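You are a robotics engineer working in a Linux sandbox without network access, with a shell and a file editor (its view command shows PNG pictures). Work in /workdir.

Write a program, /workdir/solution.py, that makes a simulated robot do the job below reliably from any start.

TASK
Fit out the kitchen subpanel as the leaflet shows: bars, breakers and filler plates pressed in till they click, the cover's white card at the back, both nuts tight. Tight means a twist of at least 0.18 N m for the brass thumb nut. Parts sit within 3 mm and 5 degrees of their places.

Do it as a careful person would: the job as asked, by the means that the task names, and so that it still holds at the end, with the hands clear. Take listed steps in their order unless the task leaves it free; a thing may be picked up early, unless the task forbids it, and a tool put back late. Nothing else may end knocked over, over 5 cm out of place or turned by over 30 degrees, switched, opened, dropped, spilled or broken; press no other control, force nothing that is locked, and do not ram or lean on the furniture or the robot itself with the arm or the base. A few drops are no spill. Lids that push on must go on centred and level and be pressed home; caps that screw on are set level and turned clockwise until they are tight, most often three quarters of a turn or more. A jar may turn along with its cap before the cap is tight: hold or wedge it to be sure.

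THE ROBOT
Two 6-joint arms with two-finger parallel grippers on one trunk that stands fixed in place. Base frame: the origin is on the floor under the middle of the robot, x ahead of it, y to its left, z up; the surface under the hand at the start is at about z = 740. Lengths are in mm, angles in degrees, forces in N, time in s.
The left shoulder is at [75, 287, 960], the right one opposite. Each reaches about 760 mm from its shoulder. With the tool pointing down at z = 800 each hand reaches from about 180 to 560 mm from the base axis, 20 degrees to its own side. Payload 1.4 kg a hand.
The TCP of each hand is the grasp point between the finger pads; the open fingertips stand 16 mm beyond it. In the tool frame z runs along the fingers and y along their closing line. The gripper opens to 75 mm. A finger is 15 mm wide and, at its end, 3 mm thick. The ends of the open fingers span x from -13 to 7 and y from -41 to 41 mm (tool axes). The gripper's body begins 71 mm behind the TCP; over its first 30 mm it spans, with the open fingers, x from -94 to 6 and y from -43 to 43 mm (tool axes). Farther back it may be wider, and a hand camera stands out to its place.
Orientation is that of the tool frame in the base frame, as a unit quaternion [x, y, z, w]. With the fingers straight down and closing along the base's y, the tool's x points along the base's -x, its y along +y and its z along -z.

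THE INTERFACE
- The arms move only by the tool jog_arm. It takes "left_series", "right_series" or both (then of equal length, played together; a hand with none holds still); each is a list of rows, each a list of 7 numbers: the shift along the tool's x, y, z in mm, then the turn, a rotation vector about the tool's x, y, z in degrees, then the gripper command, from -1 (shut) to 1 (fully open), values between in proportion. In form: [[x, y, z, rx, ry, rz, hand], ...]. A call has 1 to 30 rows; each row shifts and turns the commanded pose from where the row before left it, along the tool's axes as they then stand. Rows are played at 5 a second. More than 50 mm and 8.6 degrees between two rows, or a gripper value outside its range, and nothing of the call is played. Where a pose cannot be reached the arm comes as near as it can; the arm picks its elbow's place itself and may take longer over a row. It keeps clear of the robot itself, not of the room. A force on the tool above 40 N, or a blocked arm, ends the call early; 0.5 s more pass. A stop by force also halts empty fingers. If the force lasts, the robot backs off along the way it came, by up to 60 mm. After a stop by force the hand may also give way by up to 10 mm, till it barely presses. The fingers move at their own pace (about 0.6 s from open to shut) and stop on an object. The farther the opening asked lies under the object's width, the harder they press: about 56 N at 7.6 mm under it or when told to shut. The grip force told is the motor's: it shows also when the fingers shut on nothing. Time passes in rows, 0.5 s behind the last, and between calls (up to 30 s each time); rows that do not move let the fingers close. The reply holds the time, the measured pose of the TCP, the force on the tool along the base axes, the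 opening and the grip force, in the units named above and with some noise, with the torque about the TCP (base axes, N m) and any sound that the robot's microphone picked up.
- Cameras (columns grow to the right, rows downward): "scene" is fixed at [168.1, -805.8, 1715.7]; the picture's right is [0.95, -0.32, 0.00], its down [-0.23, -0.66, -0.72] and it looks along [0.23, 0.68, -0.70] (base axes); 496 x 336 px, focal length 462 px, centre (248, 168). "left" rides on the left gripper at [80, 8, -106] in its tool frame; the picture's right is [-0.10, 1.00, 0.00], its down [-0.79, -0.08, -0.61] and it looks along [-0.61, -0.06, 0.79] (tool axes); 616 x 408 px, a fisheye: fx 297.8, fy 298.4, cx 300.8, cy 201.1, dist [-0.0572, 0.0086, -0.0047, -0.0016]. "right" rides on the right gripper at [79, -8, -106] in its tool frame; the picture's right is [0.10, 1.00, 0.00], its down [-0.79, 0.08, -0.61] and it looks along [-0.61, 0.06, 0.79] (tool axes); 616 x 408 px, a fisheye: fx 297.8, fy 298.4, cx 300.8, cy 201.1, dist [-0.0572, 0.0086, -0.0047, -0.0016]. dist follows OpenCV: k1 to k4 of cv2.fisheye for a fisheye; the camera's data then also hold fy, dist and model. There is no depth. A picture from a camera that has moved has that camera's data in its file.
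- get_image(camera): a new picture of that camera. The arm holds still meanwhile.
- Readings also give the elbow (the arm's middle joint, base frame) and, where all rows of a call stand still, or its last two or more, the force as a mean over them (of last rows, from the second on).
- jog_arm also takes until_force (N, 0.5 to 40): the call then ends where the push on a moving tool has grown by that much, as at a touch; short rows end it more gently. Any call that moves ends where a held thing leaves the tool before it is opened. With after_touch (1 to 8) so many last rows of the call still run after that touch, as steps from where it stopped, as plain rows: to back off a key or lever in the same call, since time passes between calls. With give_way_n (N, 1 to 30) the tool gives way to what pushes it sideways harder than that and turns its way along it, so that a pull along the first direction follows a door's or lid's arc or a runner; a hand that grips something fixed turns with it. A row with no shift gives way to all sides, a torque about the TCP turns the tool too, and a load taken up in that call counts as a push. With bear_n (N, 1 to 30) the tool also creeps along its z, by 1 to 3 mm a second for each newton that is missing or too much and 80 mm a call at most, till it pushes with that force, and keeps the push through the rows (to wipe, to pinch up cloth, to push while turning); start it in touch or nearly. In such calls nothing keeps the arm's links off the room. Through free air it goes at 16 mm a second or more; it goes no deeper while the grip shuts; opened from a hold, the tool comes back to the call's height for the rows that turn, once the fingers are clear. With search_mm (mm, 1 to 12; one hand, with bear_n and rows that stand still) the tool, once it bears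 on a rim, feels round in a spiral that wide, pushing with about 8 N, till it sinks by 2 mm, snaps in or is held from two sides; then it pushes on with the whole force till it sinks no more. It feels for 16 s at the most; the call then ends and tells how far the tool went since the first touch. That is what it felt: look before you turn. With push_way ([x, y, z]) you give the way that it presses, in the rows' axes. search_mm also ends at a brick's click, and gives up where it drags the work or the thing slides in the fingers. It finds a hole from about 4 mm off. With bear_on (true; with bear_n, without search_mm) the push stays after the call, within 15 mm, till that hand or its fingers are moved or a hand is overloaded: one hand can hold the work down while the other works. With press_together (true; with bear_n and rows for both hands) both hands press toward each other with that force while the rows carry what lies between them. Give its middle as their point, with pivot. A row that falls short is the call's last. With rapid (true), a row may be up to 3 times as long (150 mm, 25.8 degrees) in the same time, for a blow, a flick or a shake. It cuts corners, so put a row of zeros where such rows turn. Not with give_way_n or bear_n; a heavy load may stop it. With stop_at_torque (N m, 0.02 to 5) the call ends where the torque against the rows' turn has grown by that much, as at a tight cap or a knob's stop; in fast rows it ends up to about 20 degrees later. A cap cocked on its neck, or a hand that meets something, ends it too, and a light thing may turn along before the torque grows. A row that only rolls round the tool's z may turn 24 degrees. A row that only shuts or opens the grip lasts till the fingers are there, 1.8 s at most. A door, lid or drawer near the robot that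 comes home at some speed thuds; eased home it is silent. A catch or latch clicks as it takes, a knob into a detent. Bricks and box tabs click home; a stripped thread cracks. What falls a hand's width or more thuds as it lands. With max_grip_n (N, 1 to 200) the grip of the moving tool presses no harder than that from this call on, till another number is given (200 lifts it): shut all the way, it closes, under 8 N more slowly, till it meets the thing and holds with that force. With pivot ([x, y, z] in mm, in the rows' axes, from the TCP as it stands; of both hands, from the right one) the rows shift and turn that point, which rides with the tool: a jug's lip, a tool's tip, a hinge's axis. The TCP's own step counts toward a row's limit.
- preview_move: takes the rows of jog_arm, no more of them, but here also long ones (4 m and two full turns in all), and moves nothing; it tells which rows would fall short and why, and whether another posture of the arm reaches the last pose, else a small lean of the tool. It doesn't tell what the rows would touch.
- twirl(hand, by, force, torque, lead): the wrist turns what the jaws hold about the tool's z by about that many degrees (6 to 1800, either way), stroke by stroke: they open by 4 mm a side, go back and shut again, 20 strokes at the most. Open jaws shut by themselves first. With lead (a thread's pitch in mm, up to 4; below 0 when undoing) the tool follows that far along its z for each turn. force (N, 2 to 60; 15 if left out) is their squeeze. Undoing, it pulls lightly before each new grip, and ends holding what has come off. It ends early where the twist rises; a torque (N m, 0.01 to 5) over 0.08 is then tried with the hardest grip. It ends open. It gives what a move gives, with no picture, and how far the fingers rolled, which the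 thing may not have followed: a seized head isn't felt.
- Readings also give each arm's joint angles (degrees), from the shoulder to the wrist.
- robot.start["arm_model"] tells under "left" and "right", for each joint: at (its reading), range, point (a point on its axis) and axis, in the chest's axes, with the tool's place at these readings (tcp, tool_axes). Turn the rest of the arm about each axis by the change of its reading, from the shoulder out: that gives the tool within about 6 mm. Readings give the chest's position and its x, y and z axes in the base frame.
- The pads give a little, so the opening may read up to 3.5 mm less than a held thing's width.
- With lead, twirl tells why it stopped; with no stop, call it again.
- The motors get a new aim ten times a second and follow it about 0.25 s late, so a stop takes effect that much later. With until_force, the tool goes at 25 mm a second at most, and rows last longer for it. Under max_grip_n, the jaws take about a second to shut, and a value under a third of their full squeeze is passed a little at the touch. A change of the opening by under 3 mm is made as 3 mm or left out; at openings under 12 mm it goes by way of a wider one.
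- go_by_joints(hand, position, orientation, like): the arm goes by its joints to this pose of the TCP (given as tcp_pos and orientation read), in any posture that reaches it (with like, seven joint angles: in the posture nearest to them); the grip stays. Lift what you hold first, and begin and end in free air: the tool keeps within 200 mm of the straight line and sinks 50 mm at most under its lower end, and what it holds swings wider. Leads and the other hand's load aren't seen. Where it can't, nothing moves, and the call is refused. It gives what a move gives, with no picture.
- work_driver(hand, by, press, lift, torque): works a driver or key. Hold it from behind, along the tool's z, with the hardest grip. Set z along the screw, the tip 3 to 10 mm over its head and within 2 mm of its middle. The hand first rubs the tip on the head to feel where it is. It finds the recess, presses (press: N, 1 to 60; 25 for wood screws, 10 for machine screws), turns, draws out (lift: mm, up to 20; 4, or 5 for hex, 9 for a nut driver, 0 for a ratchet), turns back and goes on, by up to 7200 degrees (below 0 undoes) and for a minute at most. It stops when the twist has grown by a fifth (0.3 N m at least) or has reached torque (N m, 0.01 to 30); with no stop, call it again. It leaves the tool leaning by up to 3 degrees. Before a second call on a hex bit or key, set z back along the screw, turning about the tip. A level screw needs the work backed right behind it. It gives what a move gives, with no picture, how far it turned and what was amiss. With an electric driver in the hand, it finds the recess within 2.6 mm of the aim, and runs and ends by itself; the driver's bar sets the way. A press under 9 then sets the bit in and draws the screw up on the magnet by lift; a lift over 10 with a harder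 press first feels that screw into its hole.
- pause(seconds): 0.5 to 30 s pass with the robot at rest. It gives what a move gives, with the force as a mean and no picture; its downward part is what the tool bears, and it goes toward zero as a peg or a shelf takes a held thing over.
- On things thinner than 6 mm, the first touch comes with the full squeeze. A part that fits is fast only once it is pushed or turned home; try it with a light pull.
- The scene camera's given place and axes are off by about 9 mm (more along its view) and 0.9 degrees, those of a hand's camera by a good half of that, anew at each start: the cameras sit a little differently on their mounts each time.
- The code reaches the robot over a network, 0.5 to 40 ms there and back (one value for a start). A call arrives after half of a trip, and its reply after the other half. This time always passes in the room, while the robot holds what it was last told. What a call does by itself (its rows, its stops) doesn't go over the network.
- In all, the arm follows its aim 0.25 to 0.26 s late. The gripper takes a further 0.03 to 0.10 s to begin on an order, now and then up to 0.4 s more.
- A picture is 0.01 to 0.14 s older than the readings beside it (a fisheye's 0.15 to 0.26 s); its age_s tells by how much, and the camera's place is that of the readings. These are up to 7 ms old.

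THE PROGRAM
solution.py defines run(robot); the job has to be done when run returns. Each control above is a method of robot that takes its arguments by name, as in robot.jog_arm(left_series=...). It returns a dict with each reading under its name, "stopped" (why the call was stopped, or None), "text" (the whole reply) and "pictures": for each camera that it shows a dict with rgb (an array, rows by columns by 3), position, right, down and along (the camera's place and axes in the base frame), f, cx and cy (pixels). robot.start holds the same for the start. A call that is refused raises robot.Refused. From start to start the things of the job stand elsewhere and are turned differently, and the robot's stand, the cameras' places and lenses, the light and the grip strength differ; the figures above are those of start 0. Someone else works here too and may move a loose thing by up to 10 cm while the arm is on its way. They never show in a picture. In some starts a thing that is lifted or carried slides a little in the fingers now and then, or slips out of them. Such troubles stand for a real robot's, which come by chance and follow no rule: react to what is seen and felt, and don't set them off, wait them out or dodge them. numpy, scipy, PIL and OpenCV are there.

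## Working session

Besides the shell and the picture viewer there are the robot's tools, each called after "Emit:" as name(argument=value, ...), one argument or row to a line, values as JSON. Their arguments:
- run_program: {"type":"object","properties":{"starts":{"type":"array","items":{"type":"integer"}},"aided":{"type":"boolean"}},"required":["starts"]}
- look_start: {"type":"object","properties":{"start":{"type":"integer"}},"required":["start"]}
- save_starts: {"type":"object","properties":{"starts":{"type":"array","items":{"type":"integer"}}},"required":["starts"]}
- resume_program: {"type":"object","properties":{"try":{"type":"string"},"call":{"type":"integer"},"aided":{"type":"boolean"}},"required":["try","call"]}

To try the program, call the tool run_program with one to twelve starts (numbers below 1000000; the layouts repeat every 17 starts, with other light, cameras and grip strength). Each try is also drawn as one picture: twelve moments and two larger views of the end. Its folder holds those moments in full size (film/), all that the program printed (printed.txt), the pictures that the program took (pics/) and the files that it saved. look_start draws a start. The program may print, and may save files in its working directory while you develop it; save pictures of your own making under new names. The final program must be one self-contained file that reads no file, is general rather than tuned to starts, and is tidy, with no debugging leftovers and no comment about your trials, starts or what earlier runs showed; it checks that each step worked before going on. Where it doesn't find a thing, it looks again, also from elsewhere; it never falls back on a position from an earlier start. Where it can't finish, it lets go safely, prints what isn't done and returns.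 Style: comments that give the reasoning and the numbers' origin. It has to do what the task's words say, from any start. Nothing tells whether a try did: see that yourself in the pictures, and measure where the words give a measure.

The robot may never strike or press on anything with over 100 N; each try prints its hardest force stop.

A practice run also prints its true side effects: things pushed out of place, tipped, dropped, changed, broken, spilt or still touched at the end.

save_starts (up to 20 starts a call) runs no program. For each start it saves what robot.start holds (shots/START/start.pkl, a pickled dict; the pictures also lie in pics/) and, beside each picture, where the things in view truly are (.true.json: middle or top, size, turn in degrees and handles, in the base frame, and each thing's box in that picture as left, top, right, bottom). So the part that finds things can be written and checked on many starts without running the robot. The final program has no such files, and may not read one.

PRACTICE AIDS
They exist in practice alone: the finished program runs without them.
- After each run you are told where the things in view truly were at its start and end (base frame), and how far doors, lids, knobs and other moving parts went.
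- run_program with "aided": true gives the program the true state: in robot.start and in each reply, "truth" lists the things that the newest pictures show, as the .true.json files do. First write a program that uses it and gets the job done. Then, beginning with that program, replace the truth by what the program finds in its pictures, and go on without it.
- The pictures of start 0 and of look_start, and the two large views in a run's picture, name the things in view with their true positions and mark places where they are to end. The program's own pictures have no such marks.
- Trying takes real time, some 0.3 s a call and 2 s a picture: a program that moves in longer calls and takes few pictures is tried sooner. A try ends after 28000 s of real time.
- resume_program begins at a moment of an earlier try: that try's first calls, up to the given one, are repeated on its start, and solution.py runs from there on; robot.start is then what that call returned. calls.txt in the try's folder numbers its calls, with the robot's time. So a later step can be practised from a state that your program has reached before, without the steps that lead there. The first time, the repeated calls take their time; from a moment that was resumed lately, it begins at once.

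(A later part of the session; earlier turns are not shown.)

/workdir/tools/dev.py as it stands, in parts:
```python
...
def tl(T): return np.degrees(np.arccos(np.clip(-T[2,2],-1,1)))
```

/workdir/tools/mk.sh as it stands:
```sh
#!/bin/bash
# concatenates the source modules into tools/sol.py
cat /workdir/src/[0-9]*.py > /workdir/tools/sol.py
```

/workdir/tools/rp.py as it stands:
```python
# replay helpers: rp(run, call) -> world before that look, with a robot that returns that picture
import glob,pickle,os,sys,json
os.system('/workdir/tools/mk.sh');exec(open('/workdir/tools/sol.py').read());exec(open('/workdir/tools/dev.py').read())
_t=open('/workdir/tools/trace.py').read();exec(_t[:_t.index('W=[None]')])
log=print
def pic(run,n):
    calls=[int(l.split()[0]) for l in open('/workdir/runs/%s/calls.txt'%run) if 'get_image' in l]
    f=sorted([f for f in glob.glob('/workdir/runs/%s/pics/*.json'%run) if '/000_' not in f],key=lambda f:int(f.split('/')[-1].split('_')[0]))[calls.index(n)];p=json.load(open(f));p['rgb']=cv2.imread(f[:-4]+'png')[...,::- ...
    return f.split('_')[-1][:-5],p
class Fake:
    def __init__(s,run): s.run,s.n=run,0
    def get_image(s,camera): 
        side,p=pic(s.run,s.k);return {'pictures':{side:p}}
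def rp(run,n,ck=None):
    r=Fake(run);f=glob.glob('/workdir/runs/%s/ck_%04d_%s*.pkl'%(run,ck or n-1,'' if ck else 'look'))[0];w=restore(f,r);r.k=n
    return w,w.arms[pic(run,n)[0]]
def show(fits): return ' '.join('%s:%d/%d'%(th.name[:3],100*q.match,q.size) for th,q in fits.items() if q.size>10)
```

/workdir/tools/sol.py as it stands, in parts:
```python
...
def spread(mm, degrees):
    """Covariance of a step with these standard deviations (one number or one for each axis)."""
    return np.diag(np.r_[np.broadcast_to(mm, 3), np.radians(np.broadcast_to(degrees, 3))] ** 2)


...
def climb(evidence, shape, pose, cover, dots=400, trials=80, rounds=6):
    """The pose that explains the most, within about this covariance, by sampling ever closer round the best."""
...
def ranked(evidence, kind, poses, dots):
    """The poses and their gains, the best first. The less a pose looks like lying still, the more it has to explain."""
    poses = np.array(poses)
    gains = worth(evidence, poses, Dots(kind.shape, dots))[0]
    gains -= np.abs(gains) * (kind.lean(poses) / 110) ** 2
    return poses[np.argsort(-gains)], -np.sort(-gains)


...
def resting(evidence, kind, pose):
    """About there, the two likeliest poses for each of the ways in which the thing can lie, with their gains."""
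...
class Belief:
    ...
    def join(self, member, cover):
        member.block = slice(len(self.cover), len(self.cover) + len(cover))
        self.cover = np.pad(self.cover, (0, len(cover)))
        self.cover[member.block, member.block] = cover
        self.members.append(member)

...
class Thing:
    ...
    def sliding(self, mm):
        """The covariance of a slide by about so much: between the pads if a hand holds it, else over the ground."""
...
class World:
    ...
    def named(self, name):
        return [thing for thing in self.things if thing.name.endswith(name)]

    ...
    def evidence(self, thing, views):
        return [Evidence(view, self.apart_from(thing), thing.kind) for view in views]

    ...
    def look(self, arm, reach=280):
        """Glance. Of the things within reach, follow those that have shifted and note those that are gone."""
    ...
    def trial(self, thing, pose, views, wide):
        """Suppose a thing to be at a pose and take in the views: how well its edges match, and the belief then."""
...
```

```bash
cd /workdir/tools; timeout 500 python3 t79.py 034_start85 | cut -c1-330; cat ../src/50_belief.py | sed -n 60,133p
```

```text
   filler [ 459. -602.  764.] 88:g917/m0.20 [ 459. -603.  765.] 175:g906/m0.23 [ 459. -602.  764.] 8:g906/m0.23 [ 459. -602.  764.] 92:g893/m0.23
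   filler [ 493. -205.  759.] 102:g1256/m0.57 [ 492. -205.  758.] 12:g1205/m0.75 [ 493. -204.  758.] 79:g1180/m0.55 [ 494. -205.  760.] 165:g1167/m0.68
True [ 492.3 -205.1  756.5]
   filler [ 464. -606.  759.] 4:g917/m0.24 [ 464. -606.  759.] 88:g904/m0.25 [ 464. -606.  758.] 96:g903/m0.28 [ 462. -609.  754.] 173:g896/m0.26 [ 456. -601.  768.] 96:g885/m0.20
   filler [ 459. -607.  760.] 176:g874/m0.24 [ 459. -607.  760.] 94:g872/m0.27 [ 459. -607.  760.] 4:g869/m0.25 [ 459. -607.  760.] 86:g869/m0.26 [ 462. -617.  751.] 82:g857/m0.36
   filler [ 459. -607.  759.] 84:g893/m0.25 [ 459. -607.  759.] 6:g893/m0.24 [ 459. -607.  759.] 96:g893/m0.26 [ 459. -607.  759.] 174:g881/m0.25 [ 461. -619.  749.] 81:g851/m0.38
   filler [ 495. -256.  757.] 165:g599/m0.65 [ 492. -256.  756.] 14:g581/m0.72 [ 495. -256.  757.] 93:g537/m0.53
True [ 494.1 -256.4  756.5]
[('white filler plate', [505.0, -207.0, 756.0], 0), ('white filler plate', [504.0, -257.0, 756.0], 0), ('breaker carrier', [500.0, -152.0, 748.0], 0)]
[('enclosure', array([447., 162., 775.])), ('cover', array([520., 496., 753.])), ('leaflet', array([789., 144., 873.])), ('red breaker', array([433., -65., 782.])), ('red breaker', array([ 389., -183.,  783.])), ('blue breaker', array([ 390., -128.,  783.])), ('blue breaker', array([ 388., -239.,  782.])), ('green breaker', arra
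    """A thing of the job. It rests in the room, or rides on a parent: an arm or another thing."""

    def __init__(self, belief, name, kind):
        self.belief, self.name, self.kind, self.shape = belief, name, kind, kind.shape
        self.parent, self.local = None, None  # no pose until it is found
        self.as_gripped = None  # where it sat in the hand at the first look
        belief.join(self, np.eye(6))

    @property
    def pose(self):
        return self.local if self.parent is None else self.parent.pose @ self.local

    @property
    def root(self):
        return self.parent.root if isinstance(self.parent, Thing) else self

    @property
    def middle(self):
        return carry(self.pose, self.shape.middle)

    def correct(self, step):
        if self.local is not None:
            self.local = self.local @ nudge(step, self.shape.middle)

    def twist_map(self, about):
        return twist_map(self.pose @ shift(*self.shape.middle), about)

    def twist_rows(self, about):
        """How the errors move the thing, as a step round a base point."""
        rows = self.belief.rows(self, self.twist_map(about))
        return rows if self.parent is None else rows + self.parent.twist_rows(about)

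    def rows_from(self, other):
        """How the errors move the thing, in its own frame, as seen from an arm or another thing."""
        middle = self.middle
        rows = self.twist_rows(middle) - (0 if other is None else other.twist_rows(middle))
        return np.linalg.solve(self.twist_map(middle), rows)

    def doubt_in(self, frame, cover):
        """A covariance of steps in the axes of any frame, as one of the thing's own errors."""
        rows = np.linalg.solve(self.twist_map(frame[:3, 3]), twist_map(frame, frame[:3, 3]))
        return rows @ cover @ rows.T

    def sliding(self, mm):
        """The covariance of a slide by about so much: between the pads if a hand holds it, else over the ground."""
        degrees = np.degrees(mm / self.shape.radius)
        if self.root.parent is None:
            return self.doubt_in(shift(*self.middle), spread([mm, mm, mm / 10], [degrees / 10, degrees / 10, degrees]))
        if self.kind.large:  # its weight also tips it across the pads
            return self.doubt_in(self.parent.pose, spread(mm, 2 * mm))
        return self.doubt_in(self.parent.pose @ shift(z=10), spread([mm, 0.4, mm], [0.7, 1.3 * mm, 0.7]))

    def put(self, local, parent, cover):
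        """Start anew from this pose."""
        self.local, self.parent = local, parent
        self.belief.redefine(self, self.belief.rows(self, np.zeros((6, 6))), cover)

    def hand_over(self, parent, noise):
        """From now on it rides on another parent (None: it rests)."""
        self.belief.redefine(self, self.rows_from(parent), noise)
        self.local = self.pose if parent is None else inverse(parent.pose) @ self.pose
        self.parent = parent

    def nearest_rest(self):
        """Of its poses at rest on the ground, the one that has it most nearly the same way up."""
        return self.kind.all_rests[(self.kind.all_rests[:, Z, :3] @ self.pose[Z, :3]).round(3).argmax()]

    def lay(self, rest, floor):
        """It is known to lie flat on a floor of that height, the same way up as in this pose."""
        rows, up = self.twist_rows(self.middle), self.pose[:3, :3] @ rest[Z, :3]
        drop = self.middle[Z] - floor - carry(rest, self.shape.middle)[Z]
        self.belief.measure(rows[2:5], [-drop, up[Y], -up[X]], [0.2, 0.004, 0.004])
```

```bash
cd /workdir/tools; grep -l nutlooks *.py; cat t76.py; cat t77.py; grep -n "nut" ../runs/034_start88/log.txt | grep -v "^.*    look" | sed -n 1,60p | cut -c1-200
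```

```text
t70.py
t71.py
exec(open('rp.py').read())
_h=handles
def handles(name):
    H=_h(name)
    if len(sys.argv)>1:
        if name=='nut': H=[(a,w,p,(0,)+d if k<12 else d,c) for k,(a,w,p,d,c) in enumerate(H)]
        if name=='filler': H=[(a,w,p,(-1.5,)+d if k<1 else d,c) for k,(a,w,p,d,c) in enumerate(H)]
    return H
w,arm=rp('033_start72',991)
def lean(T): return np.round(np.sign(-T[:,2,0])*np.degrees(np.arccos(np.clip(-T[:,2,2],-1,1)))).astype(int)
for name,r in (('nut',3),('filler',2)):
    th=[t for t in w.named(name) if t.parent is None][0];old=th.local
    for xy in ((595,-64),(500,-330),(620,100),(420,-200)):
        th.local=shift(*xy,TABLE)@turn(Z,xy[1])@th.kind.rests[r]
        R=Router(w,th,collections.Counter());c=R.costs_at(th.pose,R.margins,15)
        T=th.pose@R.grasps.pose;cr=R.terrain.crowding(T,R.grasps.width,R.openings)
        print(name,xy,len(T),'room',sorted(set(lean(T[cr<np.inf]))),'ok',[sorted(set(lean(T[x<np.inf]))) for x in c])
    th.local=old
exec(open('rp.py').read())
w,arm=rp('033_start72',991)
steps=leaflet_steps(1)
def chain(th,seat):
    s=''
    for _ in range(5):
        t0=time.process_time();h=w.next_hop(th,seat,collections.Counter())
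        if not h: return s+' NONE %.0fs'%(time.process_time()-t0)
        s+=' [%s fam%d tilt%.0f>%.0f skew%.0f up%.1f %.0fs]'%(h.arm.side[0],h.family,tl(th.pose@h.approach),tl(h.target@h.grasp),gap(h.grasp,h.approach)[1],h.target[2,2],time.process_time()-t0)
        if h.final: return s+' FINAL'
        th.local=h.target;r=th.nearest_rest();u=th.pose[:3,:3]@r[2,:3];ax=np.cross(u,(0,0,1))+1e-9;th.local=nudge(np.r_[0,0,0,unit(ax)*np.arcsin(np.linalg.norm(ax))],th.middle)@th.local;th.local=shift(z=carry(h.target,th.shape.corners)[:,2].min()-carry(th.local,th.shape.corners)[:,2].min())@th.local
    return s
name,r,seat={'n':('nut',3,[s for s in steps[3] if not w.occupant(s)][0]),'f':('filler',2,steps[4][0])}[sys.argv[1]]
th=[t for t in w.named(name) if t.parent is None][0]
S=Router(w,th,collections.Counter()).spots(th.kind.rests[r])[0]
for p in [shift(595,-64,TABLE)@th.kind.rests[r],*S[:7]]:
    th.local=p;print(name,p[:3,3].round(),chain(th,seat),flush=True)
print(resource.getrusage(0).ru_maxrss/1024)
17:   choose True nut [ 606. -298.  757.] yaw-6 tilt0
18:   choose True nut [631. -93. 752.] yaw95 tilt53
392:INSTALL nut [600 t925 c205] 357MB
393:  plan 1.2s nut [632. -93. 751.] yaw95 tilt53 right fam11 tilt29>30 skew0 [437. -61. 747.] up0.6
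400:  plan 0.7s nut [627. -93. 846.] yaw90 tilt54 right fam-1 tilt29>31 skew0 [420. -73. 747.] up0.6
407:  lies nut [417. -68. 752.] yaw134 tilt53 [-0.2 -0.6 -0.3 -1.9  0.2  1.5]
408: RECOVER [628 t966 c213] ['nut']
412:  plan 0.0s nut [417. -69. 752.] yaw135 tilt53 left fam0 tilt33>20 skew0 FINAL
418: SETBACK [645 t1000 c217] the nut slipped out of the fingers
419: RECOVER [646 t1001 c217] ['nut']
423:   choose True nut [416. -94. 751.] yaw-152 tilt44
424:  plan 0.1s nut [416. -94. 751.] yaw-152 tilt44 left fam15 tilt30>20 skew0 FINAL
428:  plan 0.0s nut [416. -95. 752.] yaw-165 tilt52 left fam2 tilt29>30 skew0 FINAL
435:  plan 0.0s nut [417. -94. 851.] yaw-167 tilt52 left fam-1 tilt29>30 skew0 FINAL
444:    follow nut
489:    follow nut
503: RECOVER [814 t1181 c260] ['nut']
504:    follow nut
506:    follow nut
508:    follow nut
510:  plan 0.0s nut [576. 254. 810.] yaw-52 tilt2 left fam10 tilt8>10 skew0 FINAL
512:    follow nut
516:    follow nut
519:  plan 0.0s nut [578. 258. 845.] yaw-56 tilt1 left fam-1 tilt8>8 skew0 FINAL
530: RECOVER [855 t1233 c269] ['nut']
531:    follow nut
533:    follow nut
535:    follow nut
537:  plan 0.0s nut [576. 253. 810.] yaw88 tilt2 left fam1 tilt10>10 skew0 FINAL
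539:    follow nut
543:    follow nut
546:  plan 0.0s nut [578. 258. 849.] yaw87 tilt1 left fam-1 tilt10>10 skew0 FINAL
610: SETBACK [1039 t1645 c296] the nut doesn't get tight
667: SETBACK [1201 t2019 c315] the nut doesn't get tight
724: SETBACK [1350 t2379 c335] the nut doesn't get tight
725:FAILED INSTALL nut
726:INSTALL nut [1350 t2379 c335] 357MB
727:  plan 0.0s nut [ 607. -298.  756.] yaw-5 tilt4 right fam1 tilt19>20 skew0 FINAL
735:  plan 0.0s nut [ 599. -297.  848.] yaw-5 tilt2 right fam-1 tilt18>21 skew0 FINAL
774:INSTALL nut [1450 t2604 c352] 357MB
829: SETBACK [1588 t2959 c374] the nut doesn't get tight
886: SETBACK [1742 t3324 c394] the nut doesn't get tight
```

```bash
cd /workdir/tools; cat t70.py; sed -n 428,545p ../runs/034_start88/log.txt | cut -c1-170; cat trace.py | sed -n 1,200p | grep -n "recons" 
```

```text
# list near looks at untouched nuts
exec(open('rp.py').read())
from base import truth
out=[]
for run in sorted(glob.glob('/workdir/runs/03[023]*')):
    name=run.split('/')[-1];k=int(name.split('start')[1])%17;tr=[t for t in truth(k) if tname(t['name'])=='nut']
    touched=set();rows=[]
    calls={int(l.split()[0]) for l in open(run+'/calls.txt') if 'get_image' in l}
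    sides={}
    fs=sorted([f for f in glob.glob(run+'/pics/*.json') if '/000_' not in f],key=lambda f:int(f.split('/')[-1].split('_')[0]))
    for n,f in zip(sorted(calls),fs): sides[n]=f.split('_')[-1][:-5]
    for f in sorted(glob.glob(run+'/ck_*_look.pkl')):
        n=int(f.split('ck_')[1][:4])+1
        if n not in sides: continue
        try: w=restore(f,Fake(name))
        except Exception as e: print(name,e);break
        arm=w.arms[sides[n]]
        for i,th in enumerate(w.named('nut')):
            if th.parent is not None: touched.add(i)
            if i in touched or th.local is None: continue
            t=min(tr,key=lambda t:np.linalg.norm(t['centre']-th.middle))
            p=carry(inverse(arm.pose@arm.mount),th.middle);d=np.linalg.norm(p)
            if d<300 and p[2]/d>0.6 and abs(p[1]/p[2])<0.75 and p[1]/p[2]<0.25 and not arm.held:
                rows.append((name,n,i,int(d),round(t['tilt']),round(180-tl(th.pose)),int(np.linalg.norm(t['centre']-th.middle))))
        if len(touched)==2: break
    print(name,k,[r[1:] for r in rows][-7:],flush=True);out+=rows
pickle.dump(out,open('/workdir/v/nutlooks.pkl','wb'));print(len(out))
  plan 0.0s nut [416. -95. 752.] yaw-165 tilt52 left fam2 tilt29>30 skew0 FINAL
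  take [656 t1030 c224]
    look 658 l d1.1/0.1 enc:49/45 
    look 660 l d0.7/0.2 enc:66/36 nut:45/36 
    down [-0.1  0.9 -1.1 -0.1  0.  -0.2] [-0.  1. -0.]
    look 665 l d1.3/0.2 enc:49/45 nut:36/42 hand[-0.4 -0.3 -0.8  0.2 -0.5 -0. ]
  took True w24.8/25.2 [ 1.  -0.   1.5  0.  -0.5  0. ]
  plan 0.0s nut [417. -94. 851.] yaw-167 tilt52 left fam-1 tilt29>30 skew0 FINAL
  insert [665 t1042 c226] tilt30
    look 667 l d1.4/0.1 enc:60/45 nut:31/42 hand[-0.1 -0.1  0.1 -0.3  0.3 -0. ] rel[-0.7 -1.6 51.7 -1.1  0.2 -0.4] F[-1.  0. -0.] TRUE[ 2.7 -0.6 52.7] 25.0/117
    look 670 l d1.1/0.2 enc:65/45 nut:34/40 hand[ 0.   0.1 -0.1  0.2 -0.4  0. ] rel[-0.5  0.7 35.6  0.1 -0.8  0.2] F[-0.  0.  0.] TRUE[ 0.5 -0.9 36.7] 26.0/116
    look 672 l d1.2/0.3 enc:66/35 nut:35/39 hand[-0.   0.   0.3  0.4 -0.2  0. ] rel[-1.9  0.7 25.   0.5 -0.2  0.4] F[-1.  0.  0.] TRUE[ 1.1 -2.2 26.7] 25.0/117
    look 674 l d1.1/0.1 enc:70/34 nut:31/40 hand[ 0.  -0.1 -0.1 -0.5  0.5 -0. ] rel[-0.8 -0.1 19.4 -0.3  0.7  0.1] F[-1. -1.  0.] TRUE[ 1.7 -0.3 20.7] 24.0/117
    look 676 l d0.5/0.1 enc:65/42 nut:34/40 hand[-0.   0.   0.1  0.   0.2 -0. ] rel[10.9  5.8  8.5  1.3 -1.8 -0.4] F[ 1. -1.  3.] TRUE[-8.9  6.1  9.7] 26.0/114
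    look 680 l d1.8/0.2 enc:60/37 nut:36/41 hand[ 0.   0.  -0.2  0.1 -0.4  0. ] rel[ 2.5 -1.6 26.5 -0.1 -0.6 -0.5] F[ 1. -0. -1.] TRUE[ 1.6  2.9 27.7] 24.0/116
    look 682 l d0.7/0.2 enc:64/40 nut:37/39 hand[-0.1 -0.2  0.1 -0.3  0.4 -0. ] rel[ 0.  -0.4 26.1 -0.3  0.3 -0.1] F[-1. -0.  1.] TRUE[ 1.7 -0.3 27.7] 24.0/117
    follow nut
    look 684 l d0.6/0.2 enc:64/35 nut:44/40 hand[-2.4 -1.3  1.9  4.5 -7.2  0. ] rel[-2.9  0.  23.7  4.8 -7.2  0.3] F[1. 0. 0.] TRUE[ 0.2 -1.9 23.7] 25.0/116
    look 686 l d2.3/0.3 enc:63/39 nut:46/40 hand[ 0.   0.2 -0.1  0.2 -0.4 -0. ] rel[-2.9  2.4 21.1  0.4 -0.9  0.6] F[-1.  0. -1.] TRUE[-2.  -2.3 20.7] 19.0/124
    look 688 l d0.8/0.1 enc:63/40 nut:43/40 hand[-0.   0.  -0.1  0.2 -0.1 -0. ] rel[ 2.4  2.  18.9  0.5 -0.5 -0.1] F[ 1. -1.  1.] TRUE[-3.7  2.4 18.7] 17.0/125
    look 690 l d0.9/0.1 enc:64/40 nut:45/40 hand[ 0.  -0.   0.  -0.1  0.1  0. ] rel[ 2.8  2.1 18.6  0.4 -0.3 -0. ] F[-0.  1.  1.] TRUE[-4.7  2.7 17.7] 17.0/125
    look 692 l d0.7/0.1 enc:62/40 nut:45/40 hand[-0.  -0.   0.   0.  -0.2  0. ] rel[ 3.4  2.4 18.1  0.6 -0.9 -0.1] F[ 0. -1.  1.] TRUE[-4.7  2.7 17.7] 18.0/125
    look 694 l d0.6/0.1 enc:65/40 nut:43/40 hand[-0.  -0.   0.   0.   0.3 -0. ] rel[ 3.3  2.1 18.4  0.7 -0.5 -0.1] F[-2.  0.  1.] TRUE[-4.4  3.7 17.7] 18.0/125
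    look 696 l d1.0/0.2 enc:61/40 nut:43/40 hand[ 0.   0.  -0.   0.1 -0.2  0. ] rel[ 3.2  2.1 18.4  0.7 -0.8 -0.1] F[ 0. -0.  2.] TRUE[-4.4  3.7 17.7] 18.0/125
    look 698 l d0.8/0.2 enc:60/39 nut:42/40 hand[-0.  -0.   0.  -0.2  0.3  0. ] rel[ 3.3  2.  18.4  0.5 -0.4 -0.1] F[0. 0. 0.] TRUE[-4.4  3.7 17.7] 18.0/125
    look 700 l d0.7/0.0 enc:60/38 nut:45/40 hand[ 0.   0.  -0.   0.  -0.3 -0. ] rel[ 3.1  2.  18.4  0.4 -0.9 -0. ] F[ 0. -0.  1.] TRUE[-4.4  3.7 17.7] 18.0/125
    look 702 l d0.6/0.1 enc:64/37 nut:44/40 hand[-0.   0.   0.  -0.   0.3 -0. ] rel[ 3.2  2.  18.5  0.3 -0.6 -0. ] F[ 2. -1.  2.] TRUE[-4.4  3.7 17.7] 18.0/125
    look 704 l d2.0/0.4 enc:60/37 nut:42/39 hand[ 0.1 -0.1  0.   0.1 -0.   0. ] rel[ 8.9  5.3  8.9  1.9 -2.6 -0.2] F[ 4. -1.  5.] TRUE[-9.8  6.4  8.7] 19.0/123
    look 708 l d1.5/0.2 enc:62/28 nut:42/38 hand[-0.   0.1  0.   0.1  0.2 -0. ] rel[-4.7 -5.  15.2 -1.   1.3  0.1] F[-1. -0.  1.] TRUE[ 5.8 -0.5 14.7] 16.0/128
    look 711 l d1.0/0.1 enc:60/38 nut:42/40 hand[ 0.  -0.1  0.  -0.2 -0.4  0. ] rel[ 1.3  1.8 29.1  0.1 -0.5  0.2] F[ 0.  1. -0.] TRUE[-3.1  1.2 28.7] 17.0/126
    look 713 l d1.4/0.3 enc:63/35 nut:44/40 hand[ 0.   0.   0.  -0.   0.1 -0. ] rel[ 1.3  2.  27.   0.1 -0.3 -0. ] F[ 4. -0. -0.] TRUE[-3.1  1.2 26.7] 17.0/126
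    look 715 l d1.0/0.2 enc:68/36 nut:44/40 hand[-0.1  0.1 -0.   0.2  0.1 -0. ] rel[ 1.3  2.2 23.7  0.4 -0.3 -0. ] F[-0.  0. -0.] TRUE[-4.   1.5 22.7] 17.0/126
    look 717 l d1.3/0.2 enc:69/36 nut:43/40 hand[ 0.  -0.1 -0.  -0.  -0.   0. ] rel[ 0.2  1.5 20.3  0.1  0.1  0.1] F[-0. -1.  1.] TRUE[-2.1  0.9 19.7] 16.0/126
    look 719 l d0.8/0.1 enc:65/36 nut:44/40 hand[ 0.   0.  -0.   0.  -0.2 -0. ] rel[ 1.5  1.8 19.6  0.  -0.2 -0. ] F[-1. -0.  1.] TRUE[-3.1  1.2 19.7] 16.0/126
    look 721 l d1.1/0.2 enc:64/38 nut:44/40 hand[ 0.  -0.1  0.  -0.1  0.1  0. ] rel[ 3.9  3.3 17.5  0.6 -0.4 -0. ] F[-2. -0.  0.] TRUE[-5.6  3.  16.7] 16.0/126
    look 724 l d1.6/0.2 enc:66/37 nut:44/39 hand[-0.1  0.1  0.1 -0.1  0.5 -0.1] rel[ 0.  -1.1 21.8 -0.6  0.9  0.2] F[ 1.  0. -0.] TRUE[ 0.4  2.2 21.7] 16.0/127
    look 726 l d0.9/0.2 enc:67/34 nut:42/40 hand[ 0.1 -0.1 -0.1  0.2 -0.5  0. ] rel[ 2.2  0.1 19.9  0.4 -0.8 -0. ] F[ 2. -0. -0.] TRUE[-2.5  3.1 19.7] 17.0/126
    look 728 l d0.8/0.2 enc:69/34 nut:44/40 hand[-0.1  0.   0.  -0.   0.1 -0. ] rel[ 2.4  0.2 20.5  0.2 -0.4 -0. ] F[-2.  1.  0.] TRUE[-2.5  3.1 19.7] 17.0/126
    look 730 l d0.8/0.2 enc:70/38 nut:46/40 hand[ 0.  -0.1 -0.1 -0.1 -0.   0. ] rel[ 3.   0.8 19.   0.  -0.2 -0. ] F[ 0. -0. -0.] TRUE[-3.4  3.4 18.7] 16.0/126
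    look 732 l d0.5/0.1 enc:63/38 nut:38/37 hand[-0.   0.   0.   0.1 -0.1 -0. ] rel[11.   6.9  6.1  1.6 -2.3 -0.2] F[ 1. -1.  3.] TRUE[-12.7   7.3   5.7] 17.0/125
    look 736 l d1.2/0.1 enc:69/36 nut:45/39 hand[ 0.1  0.   0.1 -0.  -0.1  0. ] rel[-0.9  0.3 24.6  0.1 -0.2 -0.1] F[ 3. -0. -1.] TRUE[-1.2  0.6 24.7] 16.0/127
    look 738 l d1.0/0.2 enc:66/36 nut:41/38 hand[-0.1 -0.   0.  -0.1  0.  -0. ] rel[-2.4 -1.2 22.2 -0.1 -0.   0.2] F[ 5.  1. -0.] TRUE[ 0.8  0.  21.7] 16.0/127
    look 740 l d1.2/0.3 enc:66/39 nut:43/40 hand[ 0.   0.  -0.   0.  -0.1  0. ] rel[-0.6  0.9 22.5  0.4 -0.5  0.2] F[-0.  0. -0.] TRUE[-1.2  0.6 22.7] 16.0/127
    look 742 l d1.0/0.1 enc:64/35 nut:40/39 hand[-0.1  0.1  0.   0.1  0.2 -0. ] rel[-1.1  0.7 20.1  0.4 -0.  -0.1] F[-1.  1.  0.] TRUE[-1.4 -0.3 19.7] 15.0/127
    look 744 l d0.8/0.1 enc:71/33 nut:43/38 hand[ 0.1 -0.  -0.  -0.  -0.2  0. ] rel[-1.   0.7 20.1  0.2 -0.1 -0. ] F[-0. -0.  2.] TRUE[-1.2  0.6 19.7] 15.0/127
    look 746 l d1.0/0.1 enc:65/35 nut:40/39 hand[-0.1 -0.   0.   0.   0.1 -0. ] rel[-1.   0.7 20.1  0.5 -0.2  0. ] F[2. 1. 4.] TRUE[-1.2  0.6 19.7] 16.0/127
    look 748 l d0.9/0.1 enc:66/37 nut:40/39 hand[ 0.  -0.  -0.  -0.  -0.1  0. ] rel[-1.   0.7 20.1  0.5 -0.4  0. ] F[0. 0. 4.] TRUE[-1.2  0.6 19.7] 16.0/127
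    look 750 l d0.8/0.2 enc:68/37 nut:40/39 hand[-0.   0.   0.  -0.1  0.1 -0. ] rel[-0.9  0.9 20.1  0.2 -0.1  0. ] F[ 0. -0.  6.] TRUE[-1.2  0.6 19.7] 16.0/127
    look 752 l d0.7/0.1 enc:64/38 nut:39/39 hand[ 0.   0.  -0.   0.1 -0.1 -0. ] rel[-0.7  0.9 20.1  0.4 -0.2  0.1] F[1. 1. 7.] TRUE[-1.2  0.6 19.7] 16.0/127
    look 754 l d0.6/0.2 enc:66/41 nut:41/39 hand[ 0.  -0.   0.  -0.1  0.   0. ] rel[-0.6  1.  20.1  0.3 -0.3  0.1] F[-1.  0.  7.] TRUE[-1.2  0.6 19.7] 16.0/127
    look 756 l d0.7/0.1 enc:65/41 nut:41/40 hand[ 0.  -0.   0.1 -0.1  0.1  0. ] rel[-0.4  1.  20.1  0.3 -0.2  0.1] F[-2.  1.  9.] TRUE[-1.2  0.6 19.7] 16.0/127
    look 758 l d0.7/0.1 enc:66/36 nut:40/40 hand[ 0.   0.  -0.1  0.2 -0.2 -0. ] rel[-0.3  1.1 20.   0.6 -0.6  0.1] F[-3. -0.  9.] TRUE[-2.1  0.9 19.7] 16.0/127
    look 760 l d1.0/0.1 enc:69/37 nut:40/40 hand[ 0.7  0.4  1.5 -0.6  0.5 -0. ] rel[11.5  7.5  8.3  0.9 -2.2 -0.2] F[-0.  0. 10.] TRUE[-13.7   7.6  10.7] 1.0/169
    look 765 l d2.3/0.3 enc:68/34 nut:35/39 hand[-0.3 -0.4 -0.4  0.5  0.2  0.1] rel[ 0.  -1.1 27.9  0.2  0.4 -0.1] F[ 0. -1. -2.] TRUE[-0.6  2.5 30.7] 1.0/175
    look 767 l d0.7/0.2 enc:61/39 nut:38/39 hand[ 0.   0.   0.   0.2 -0.2  0. ] rel[-0.7  2.2 25.5  0.5 -0.4  0.1] F[1. 1. 0.] TRUE[-2.4 -0.  28.7] 1.0/176
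    look 769 l d1.1/0.2 enc:63/40 nut:35/37 hand[-0.1 -0.1 -0.  -0.2  0.  -0. ] rel[-0.6  2.2 24.1  0.2 -0.2  0. ] F[-1. -0. -0.] TRUE[-2.4 -0.  27.7] 1.0/176
    look 771 l d1.1/0.2 enc:67/38 nut:35/39 hand[ 0.1  0.  -0.1 -0.1  0.4  0. ] rel[-0.2  1.4 20.2 -0.3  0.3 -0.1] F[-2. -0. -1.] TRUE[-2.1  0.9 23.7] 1.0/176
    look 773 l d0.9/0.1 enc:63/33 nut:38/39 hand[ 0.1  0.   0.3  0.5 -1.   0. ] rel[-0.1  1.3 17.6  0.2 -0.8 -0.1] F[-1. -0.  0.] TRUE[-2.1  0.9 20.7] 1.0/176
    look 775 l d0.6/0.2 enc:58/35 nut:35/38 hand[-0.1 -0.1 -0.2 -0.5  0.7 -0. ] rel[ 0.9  2.4  9.5 -0.  -0.3  0.1] F[3. 0. 6.] TRUE[-4.3  0.5 12.7] 1.0/176
    look 779 l d1.9/0.2 enc:64/37 nut:32/36 hand[-0.2  0.1 -0.1 -0.   0.4 -0. ] rel[-1.1  1.9 25.5 -0.1  0.4  0.2] F[2. 0. 0.] TRUE[-2.4 -0.  28.7] 1.0/175
    look 781 l d0.9/0.1 enc:64/37 nut:31/37 hand[ 0.1 -0.1 -0.1 -0.3  0.2  0. ] rel[ 0.7 -1.1 21.4 -0.1  0.2  0.2] F[1. 0. 0.] TRUE[-0.6  2.5 24.7] 1.0/176
    follow nut
    look 783 l d1.0/0.1 enc:64/32 nut:49/37 hand[-0.9 -0.9  2.5  2.5 -3.8  0.1] rel[-0.6 -2.2 18.9  2.6 -3.9  0.3] F[ 0. -1. -1.] TRUE[-0.6  2.5 19.7] 1.0/176
    look 785 l d0.7/0.2 enc:68/34 nut:49/37 hand[-0.1  0.  -0.  -0.2 -0.1  0. ] rel[ 4.8  1.8 11.4  1.  -1.7  0. ] F[-3.  0.  3.] TRUE[-6.   5.2 12.7] 1.0/174
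    look 789 l d0.9/0.1 enc:67/35 nut:42/36 hand[ 0.2 -0.   0.1  0.1  0.2  0. ] rel[ 4.7  1.6 34.2  0.6 -0.8  0. ] F[-2.  0. -0.] TRUE[-6.   5.2 34.7] 1.0/173
    look 791 l d0.7/0.1 enc:67/34 nut:50/36 hand[ 0.  -0.1 -0.1  0.1  0.1  0. ] rel[ 1.7 -0.1 22.4 -0.2  0.7  0.1] F[-2.  0. -2.] TRUE[-3.4  3.4 22.7] 1.0/171
    look 793 l d1.1/0.1 enc:65/33 nut:46/35 hand[-0.1 -0.1  0.1 -0.2 -0.1  0. ] rel[ 3.   1.  17.1 -0.3  0.1 -0.4] F[ 1.  0. -1.] TRUE[-5.4  4.  17.7] 0.0/172
    look 795 l d0.9/0.0 enc:69/35 nut:48/34 hand[-0.2  0.2 -0.1 -0.2  0.1 -0. ] rel[ 6.4  3.9 11.2  0.7 -1.1 -0.2] F[ 2. -0.  4.] TRUE[-9.2  5.2 11.7] 1.0/173
    look 799 l d1.0/0.2 enc:67/36 nut:47/37 hand[ 0.2 -0.1  0.1  0.2 -0.   0. ] rel[-1.4 -0.8 29.4  0.2 -0.2 -0. ] F[ 2. -0. -1.] TRUE[-1.2  0.6 29.7] 1.0/172
    look 801 l d0.5/0.2 enc:60/39 nut:45/36 hand[ 0. -0.  0.  0. -0. -0.] rel[-1.2 -0.5 28.3  0.1  0.  -0. ] F[1. 0. 0.] TRUE[-1.2  0.6 28.7] 1.0/172
    look 803 l d1.0/0.3 enc:63/28 nut:46/37 hand[-0.1  0.  -0.   0.1 -0.1 -0. ] rel[-3.8 -2.  20.8  0.1  0.1  0. ] F[ 1.  1. -1.] TRUE[ 1.4 -1.2 21.7] 1.0/171
    look 805 l d0.6/0.0 enc:67/30 nut:48/37 hand[-0.  -0.  -0.  -0.5  0.2 -0. ] rel[-1.7 -0.2 19.9 -0.1 -0.1  0. ] F[-7. -0.  0.] TRUE[-1.4 -0.3 20.7] 1.0/172
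    look 807 l d1.1/0.1 enc:70/29 nut:42/34 hand[-0.   0.1  0.1  0.3  0.   0. ] rel[-3.2 -1.4 14.5  0.1  0.   0. ] F[-0.  1.  0.] TRUE[ 0.5 -0.9 14.7] 1.0/172
    look 809 l d0.9/0.1 enc:66/30 nut:42/37 hand[-0.   0.  -0.1 -0.1 -0.  -0. ] rel[-2.1 -1.1  2.5  0.1 -0.2  0. ] F[ 1. -1.  2.] TRUE[-0.2  0.3  3.7] 1.0/172
    look 814 l d1.1/0.1 enc:62/30 nut:19/39 
 RECOVER [814 t1181 c260] ['nut']
    follow nut
    look 816 l d1.2/0.2 enc:68/48 
    follow nut
    look 818 l d1.1/0.2 enc:66/44 
    follow nut
    look 820 l d0.4/0.1  
  plan 0.0s nut [576. 254. 810.] yaw-52 tilt2 left fam10 tilt8>10 skew0 FINAL
  take [820 t1192 c262]
    follow nut
    look 822 l d0.9/0.1  
    look 824 l d1.0/0.1  
    down [-0.4  1.1  4.  -0.3 -0.1 -0.1] [ 2.  0. -1.]
    follow nut
    look 831 l d1.6/0.2 nut:63/37 hand[ -0.1   0.1 -11.2  -1.2  -1.9  -0. ]
  took True w25.5/25.2 [-1.6 -0.   7.  -0.1  2.4 -0. ]
  plan 0.0s nut [578. 258. 845.] yaw-56 tilt1 left fam-1 tilt8>8 skew0 FINAL
  insert [831 t1205 c265] tilt8
    look 835 l d1.8/0.3 nut:60/37 hand[-0.  -0.1 -0.1  0.  -0.   0. ] rel[ 0.9  1.7 51.1  0.7  0.3  0.5] F[ 2.  0. -1.] TRUE[ 2.4 -1.5 55.7] -32.0/179
    look 838 l d1.0/0.2 nut:53/37 hand[ 0.   0.  -0.1  0.2 -0.  -0. ] rel[-0.3  0.6 33.2  0.1  0.   0.1] F[ 1. -0. -0.] TRUE[ 2.   0.7 37.7] -32.0/179
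    look 840 l d0.8/0.1 nut:54/37 hand[ 0.   0.1 -0.  -0.  -0.  -0. ] rel[-0.7 -1.2 30.1 -0.3  0.1  0.1] F[-1.  1.  0.] TRUE[ 0.1  1.3 34.7] -32.0/178
    look 842 l d1.1/0.1 nut:50/37 hand[-0.  -0.   0.  -0.   0.1 -0. ] rel[-0.3  0.3 24.2 -0.1  0.1  0.1] F[1. 0. 0.] TRUE[ 1.1  1.  28.7] -32.0/178
    look 844 l d0.8/0.2 nut:53/37 hand[ 0. -0.  0. -0.  0.  0.] rel[ 0.4  0.8 20.   0.2 -0.2 -0.2] F[-2.  1. -0.] TRUE[ 1.7 -0.3 24.7] -33.0/179
    look 846 l d0.7/0.1 nut:51/37 hand[-0.  -0.  -0.   0.1  0.   0. ] rel[-0.9 -1.7 18.8 -0.3  0.3 -0.2] F[0. 0. 0.] TRUE[-0.9  1.6 23.7] -33.0/178
    look 848 l d1.1/0.2 nut:53/37 hand[-0.1  0.1 -0.1  0.1  0.4 -0. ] rel[ 0.5  0.6 14.2  0.1  0.2 -0.1] F[ 0. -0. -0.] TRUE[ 0.8  0.  18.7] -33.0/179
    look 850 l d1.0/0.2 enc:73/41 nut:49/37 hand[0.  0.1 0.1 0.3 0.1 0. ] rel[ 0.4 -0.9 -2.5  0.3  0.3 -0.1] F[0. 0. 0.] TRUE[-0.2  0.3  1.7] -33.0/179
    look 855 l d1.3/0.2 nut:23/37 
 RECOVER [855 t1233 c269] ['nut']
    follow nut
    look 857 l d1.3/0.2 enc:70/48 
    follow nut
    look 859 l d0.8/0.1 enc:66/46 
    follow nut
    look 861 l d0.6/0.1  
  plan 0.0s nut [576. 253. 810.] yaw88 tilt2 left fam1 tilt10>10 skew0 FINAL
  take [861 t1243 c271]
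    follow nut
    look 863 l d0.9/0.1  
    look 865 l d0.4/0.2  
    down [-0.4 -0.5  0.9 -0.   0.1 -0.1] [1. 1. 0.]
    follow nut
    look 870 l d1.1/0.3 nut:64/36 hand[ 1.9  0.6 -6.3  0.   0.5 -0. ]
  took True w25.2/25.2 [-2.7  0.1  5.  -0.1  0.4  0. ]
64:wrap(World,'reconsider',lambda w,th:th.pose,lambda w,x,r,th:(gap(x,th.pose)[0]>0.01 or th in w.lost) and log('    reconsider',th in w.lost,where(th),'by %.0f/%.0f'%gap(x,th.pose,th.shape.middle)))
```

```bash
cd /workdir/tools; cat > t80.py <<'E'
# single-view orientation test for nuts at takes
exec(open('rp.py').read())
import re
cases=[]
for run in sorted(glob.glob('/workdir/runs/03[34]*')):
    name=run.split('/')[-1]
    if not os.path.exists(run+'/log.txt'): continue
    L=open(run+'/log.txt').read().split('\n')
    for i,l in enumerate(L):
        if l.startswith('  take [') and ' nut ' in L[i-1]:
            looks=[]
            for m in L[i+1:]:
                if m.startswith('    look'): looks.append(int(m.split()[1]))
                if m.startswith('  took') or 'SETBACK' in m: break
            if looks: cases.append((name,looks[0],0))
            if m.startswith('  took True'): cases.append((name,looks[-1],1))
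part=int(sys.argv[1]);print(len(cases))
for name,n,held in cases[part::2]:
    try: w,arm=rp(name,n)
    except Exception as e: print(name,n,e);continue
    t0=time.process_time()
    w.look(arm);th=arm.held if held else min([t for t in w.named('nut') if t.parent is None],key=lambda t:np.linalg.norm(t.middle-arm.pose[:3,3]))
    kind,pose,views=th.kind,th.pose,[w.view];ev=w.evidence(th,views)
    own=climb(ev,th.shape,pose,spread(1.5,3));g0=ranked(ev,kind,[own],1200)[1][0]
    kept=w.trial(th,pose,views,th.sliding(0.8)+spread(0.3,0.3))
    op=[(p,g) for p,g in resting(ev,kind,pose) if np.degrees(np.arccos(min(p[:3,2]@pose[:3,2],1)))>35]
    s=' '.join('%.0f(%.0f):g%.2f/m%.2f'%(180-tl(p),np.degrees(np.arccos(p[:3,2]@pose[:3,2])),g/g0,w.trial(th,p,views,kind.slack/16).match) for p,g in op[:2])
    print(name[2:],n,'held' if held else 'lies','%.0f m%.2f'%(180-tl(pose),kept.match),'|',s,flush=True)
E
(timeout 560 python3 t80.py 0 > ../v/r1.txt 2>&1 &) ; timeout 560 python3 t80.py 1 > ../v/r2.txt 2>&1; sleep 8; cat ../v/r1.txt ../v/r2.txt | sort -k3,3 -k1,1 -k2,2n
```

```text
128
128
3_start69 539 held 3 m0.43 | 53(50):g0.82/m0.27 53(50):g0.82/m0.34
3_start69 876 held 2 m0.51 | 53(55):g0.90/m0.24 53(51):g0.84/m0.40
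3_start72 896 held 2 m0.38 | 53(55):g1.05/m0.28 90(89):g1.03/m0.26
3_start74 394 held 53 m0.30 | 90(140):g1.20/m0.37 91(46):g1.11/m0.30
3_start74 532 held 0 m0.39 | 180(180):g1.13/m0.47 91(91):g0.67/m0.34
3_start74 609 held 1 m0.40 | 180(179):g1.13/m0.45 90(91):g0.78/m0.34
3_start74 697 held 1 m0.36 | 90(90):g0.92/m0.35 89(89):g0.89/m0.34
3_start74 831 held 2 m0.40 | 53(54):g1.11/m0.31 90(92):g1.08/m0.29
3_start74 863 held 89 m0.41 | 180(91):g0.77/m0.21 53(96):g0.70/m0.25
3_start74 884 held 89 m0.44 | 53(104):g0.72/m0.18 53(138):g0.56/m0.21
3_start74 906 held 1 m0.37 | 90(89):g0.88/m0.25 90(90):g0.87/m0.31
3_start76 616 held 2 m0.38 | 52(51):g0.86/m0.19 179(178):g0.83/m0.18
3_start76 828 held 1 m0.40 | 179(178):g0.85/m0.29 90(89):g0.79/m0.29
3_start76 849 held 2 m0.54 | 54(56):g0.79/m0.22 179(177):g0.77/m0.27
3_start77 533 held 2 m0.47 | 54(55):g0.97/m0.27 180(178):g0.75/m0.24
3_start77 638 held 1 m0.35 | 179(179):g0.71/m0.23 90(90):g0.68/m0.27
3_start77 659 held 1 m0.38 | 180(179):g0.83/m0.26 91(90):g0.67/m0.22
3_start81 44 held 9 m0.34 | 90(97):g0.84/m0.09 53(44):g0.78/m0.15
3_start81 66 held 1 m0.39 | 180(179):g0.78/m0.24 90(89):g0.62/m0.24
3_start81 573 held 1 m0.45 | 180(179):g1.05/m0.37 90(89):g0.96/m0.39
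3_start81 675 held 2 m0.48 | 179(177):g0.78/m0.28 53(52):g0.72/m0.33
3_start81 700 held 2 m0.49 | 53(55):g0.88/m0.21 53(51):g0.80/m0.36
3_start82 496 held 3 m0.41 | 53(51):g0.89/m0.14 53(50):g0.89/m0.15
3_start82 631 held 2 m0.52 | 179(178):g0.82/m0.32 53(51):g0.79/m0.36
3_start82 654 held 2 m0.41 | 179(178):g0.83/m0.31 90(90):g0.82/m0.36
3_start83 403 held 1 m0.30 | 53(52):g1.11/m0.38 53(52):g1.06/m0.32
3_start83 499 held 2 m0.39 | 91(89):g1.10/m0.31 90(89):g1.07/m0.24
3_start83 520 held 2 m0.47 | 180(178):g0.83/m0.36 90(89):g0.64/m0.31
3_start84 533 held 2 m0.34 | 90(88):g1.23/m0.19 90(89):g1.22/m0.17
3_start84 632 held 2 m0.43 | 180(178):g0.79/m0.27 53(55):g0.77/m0.28
3_start84 655 held 1 m0.34 | 179(179):g1.05/m0.34 91(90):g0.95/m0.32
4_start85 42 held 5 m0.40 | 53(52):g1.15/m0.17 90(94):g1.10/m0.23
4_start85 597 held 2 m0.40 | 180(178):g0.80/m0.23 53(51):g0.70/m0.15
4_start85 626 held 2 m0.36 | 180(178):g0.82/m0.23 90(88):g0.68/m0.25
4_start85 644 held 179 m0.35 | 0(179):g0.99/m0.27 52(128):g0.79/m0.19
4_start85 674 held 2 m0.43 | 90(88):g1.05/m0.20 53(51):g1.03/m0.30
4_start85 785 held 2 m0.56 | 90(88):g0.83/m0.20 53(51):g0.76/m0.41
4_start87 623 held 2 m0.47 | 179(177):g0.79/m0.24 53(51):g0.75/m0.33
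4_start87 725 held 1 m0.37 | 90(89):g1.08/m0.32 53(52):g0.96/m0.24
4_start88 612 held 54 m0.42 | 180(125):g0.66/m0.29 1(55):g0.52/m0.27
4_start88 665 held 52 m0.25 | 0(52):g2.09/m0.38 180(128):g1.76/m0.24
4_start88 831 held 1 m0.41 | 180(179):g1.03/m0.43 90(90):g0.97/m0.32
4_start88 870 held 1 m0.40 | 179(179):g1.09/m0.41 90(90):g0.64/m0.32
4_start88 1363 held 2 m0.44 | 179(176):g0.82/m0.28 53(55):g0.75/m0.23
4_start89 603 held 2 m0.39 | 90(91):g0.96/m0.14 90(89):g0.95/m0.15
4_start89 721 held 1 m0.40 | 180(179):g0.91/m0.33 90(91):g0.71/m0.34
4_start89 748 held 0 m0.28 | 90(90):g0.83/m0.23 90(89):g0.79/m0.20
4_start90 427 held 2 m0.53 | 53(56):g0.86/m0.28 179(177):g0.78/m0.32
4_start90 524 held 1 m0.38 | 180(179):g0.95/m0.31 90(89):g0.78/m0.28
4_start91 382 held 90 m0.36 | 90(177):g1.04/m0.33 53(42):g0.88/m0.32
4_start91 507 held 1 m0.36 | 90(90):g0.84/m0.28 180(179):g0.82/m0.31
4_start92 560 held 91 m0.50 | 90(157):g0.81/m0.22 0(91):g0.63/m0.29
4_start92 591 held 90 m0.32 | 90(171):g1.03/m0.32 54(45):g0.91/m0.31
4_start92 747 held 2 m0.38 | 89(88):g1.10/m0.31 90(88):g0.99/m0.28
4_start92 779 held 1 m0.27 | 90(89):g1.06/m0.18 53(52):g0.99/m0.13
4_start95 402 held 2 m0.52 | 53(51):g0.82/m0.38 53(51):g0.80/m0.38
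4_start95 500 held 2 m0.41 | 90(88):g0.90/m0.26 91(93):g0.88/m0.20
4_start96 464 held 2 m0.45 | 53(55):g0.80/m0.26 53(51):g0.72/m0.27
4_start96 563 held 2 m0.49 | 180(178):g0.84/m0.26 53(51):g0.82/m0.41
4_start97 451 held 2 m0.46 | 180(178):g0.75/m0.28 90(91):g0.65/m0.34
4_start97 556 held 2 m0.46 | 90(88):g0.95/m0.24 180(178):g0.86/m0.26
3_start69 532 lies 0 m0.48 | 180(179):g0.87/m0.40 90(90):g0.75/m0.39
3_start69 867 lies 3 m0.39 | 180(177):g0.85/m0.31 53(55):g0.79/m0.31
3_start72 871 lies 84 m0.22 | 90(39):g1.02/m0.24 0(84):g0.96/m0.34
3_start72 889 lies 2 m0.43 | 179(178):g0.97/m0.40 90(89):g0.80/m0.40
3_start74 385 lies 54 m0.33 | 180(127):g1.18/m0.34 1(54):g1.03/m0.35
3_start74 523 lies 0 m0.41 | 180(180):g1.10/m0.47 53(53):g0.74/m0.40
3_start74 594 lies 2 m0.10 | 180(178):g1.15/m0.49 90(89):g0.66/m0.34
3_start74 602 lies 2 m0.51 | 180(178):g1.14/m0.56 90(89):g0.81/m0.45
3_start74 690 lies 0 m0.38 | 180(179):g0.99/m0.35 53(53):g0.87/m0.45
3_start74 824 lies 1 m0.44 | 179(178):g1.17/m0.51 90(90):g0.82/m0.36
3_start74 856 lies 90 m0.45 | 90(178):g0.81/m0.29 0(90):g0.80/m0.25
3_start74 877 lies 90 m0.42 | 53(64):g1.00/m0.24 0(90):g0.88/m0.24
3_start74 897 lies 0 m0.41 | 179(179):g0.90/m0.37 53(53):g0.89/m0.31
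3_start76 606 lies 2 m0.41 | 180(177):g0.85/m0.29 52(54):g0.73/m0.23
3_start76 821 lies 3 m0.39 | 179(177):g1.00/m0.40 90(93):g0.78/m0.38
3_start76 842 lies 0 m0.44 | 179(179):g0.87/m0.32 53(53):g0.75/m0.30
3_start77 526 lies 1 m0.45 | 179(179):g0.85/m0.38 52(53):g0.74/m0.36
3_start77 631 lies 1 m0.40 | 179(179):g0.96/m0.36 52(52):g0.75/m0.33
3_start77 652 lies 0 m0.39 | 179(179):g0.95/m0.36 90(90):g0.78/m0.33
3_start81 33 lies 7 m0.47 | 179(173):g0.88/m0.34 53(46):g0.73/m0.33
3_start81 59 lies 0 m0.37 | 179(179):g0.98/m0.31 53(53):g0.89/m0.30
3_start81 566 lies 1 m0.47 | 179(179):g0.93/m0.46 91(91):g0.76/m0.41
3_start81 665 lies 4 m0.37 | 179(176):g0.85/m0.29 90(89):g0.76/m0.29
3_start81 690 lies 0 m0.46 | 180(179):g0.86/m0.36 90(90):g0.78/m0.36
3_start82 489 lies 3 m0.45 | 179(176):g0.90/m0.32 52(50):g0.78/m0.26
3_start82 623 lies 1 m0.45 | 179(179):g0.84/m0.35 52(53):g0.76/m0.28
3_start82 647 lies 0 m0.51 | 179(179):g0.95/m0.47 90(90):g0.76/m0.45
3_start83 395 lies 1 m0.42 | 179(180):g0.93/m0.43 53(53):g0.86/m0.43
3_start83 492 lies 1 m0.43 | 179(180):g0.96/m0.40 90(90):g0.76/m0.34
3_start83 513 lies 0 m0.41 | 180(179):g0.98/m0.40 53(53):g0.75/m0.23
3_start84 526 lies 3 m0.52 | 179(176):g0.84/m0.32 90(89):g0.67/m0.33
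3_start84 625 lies 1 m0.42 | 179(178):g0.88/m0.32 90(90):g0.73/m0.33
3_start84 648 lies 0 m0.39 | 180(180):g1.04/m0.35 53(53):g0.82/m0.33
4_start85 33 lies 0 m0.52 | 179(179):g0.91/m0.34 53(53):g0.84/m0.31
4_start85 587 lies 3 m0.41 | 179(176):g0.89/m0.26 90(86):g0.71/m0.35
4_start85 619 lies 0 m0.39 | 90(90):g1.00/m0.40 90(90):g0.98/m0.36
4_start85 637 lies 180 m0.45 | 0(180):g1.02/m0.33 52(128):g0.83/m0.24
4_start85 666 lies 0 m0.54 | 179(179):g0.85/m0.33 90(90):g0.73/m0.39
4_start85 775 lies 2 m0.45 | 179(178):g0.85/m0.35 90(89):g0.73/m0.39
4_start87 614 lies 2 m0.44 | 179(177):g0.87/m0.36 54(55):g0.75/m0.39
4_start87 718 lies 1 m0.43 | 180(179):g0.96/m0.40 90(91):g0.79/m0.37
4_start88 603 lies 52 m0.44 | 0(52):g0.78/m0.28 180(128):g0.78/m0.24
4_start88 637 lies 53 m0.40 | 0(53):g0.99/m0.33 180(126):g0.94/m0.38
4_start88 656 lies 43 m0.38 | 53(71):g1.43/m0.39 52(56):g1.31/m0.40
4_start88 658 lies 52 m0.39 | 52(72):g1.41/m0.40 53(54):g1.22/m0.37
4_start88 822 lies 2 m0.39 | 180(178):g1.19/m0.55 90(92):g0.77/m0.42
4_start88 863 lies 2 m0.43 | 179(178):g1.14/m0.50 90(91):g0.67/m0.40
4_start88 1354 lies 2 m0.45 | 180(178):g0.86/m0.37 90(89):g0.77/m0.41
4_start89 594 lies 4 m0.47 | 179(176):g0.86/m0.40 52(55):g0.70/m0.29
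4_start89 714 lies 2 m0.40 | 179(178):g1.00/m0.41 53(51):g0.88/m0.44
4_start89 741 lies 0 m0.41 | 179(179):g1.05/m0.36 53(53):g0.78/m0.31
4_start90 416 lies 2 m0.49 | 180(178):g0.88/m0.44 90(90):g0.78/m0.42
4_start90 517 lies 1 m0.36 | 179(179):g1.00/m0.37 53(54):g0.78/m0.42
4_start91 373 lies 90 m0.37 | 180(90):g1.03/m0.32 90(37):g0.95/m0.28
4_start91 471 lies 1 m0.41 | 179(178):g1.00/m0.37 53(52):g0.79/m0.37
4_start91 488 lies 1 m0.39 | 180(178):g1.03/m0.39 53(54):g0.66/m0.41
4_start91 499 lies 0 m0.35 | 179(179):g0.99/m0.30 53(53):g0.93/m0.39
4_start92 552 lies 91 m0.39 | 53(69):g1.15/m0.23 0(91):g1.08/m0.25
4_start92 584 lies 90 m0.44 | 180(90):g0.87/m0.37 91(177):g0.86/m0.36
4_start92 739 lies 2 m0.37 | 179(177):g1.04/m0.36 53(53):g0.84/m0.36
4_start92 769 lies 0 m0.33 | 53(53):g0.97/m0.36 179(179):g0.95/m0.35
4_start95 393 lies 3 m0.46 | 180(177):g0.87/m0.40 90(87):g0.75/m0.42
4_start95 492 lies 1 m0.49 | 179(179):g0.89/m0.30 90(89):g0.67/m0.43
4_start96 457 lies 2 m0.44 | 179(179):g0.87/m0.37 90(91):g0.74/m0.28
4_start96 555 lies 1 m0.43 | 180(178):g0.86/m0.32 53(54):g0.76/m0.28
4_start97 444 lies 0 m0.49 | 179(179):g0.86/m0.38 90(90):g0.76/m0.38
4_start97 547 lies 3 m0.48 | 180(177):g0.83/m0.37 90(87):g0.72/m0.36
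```

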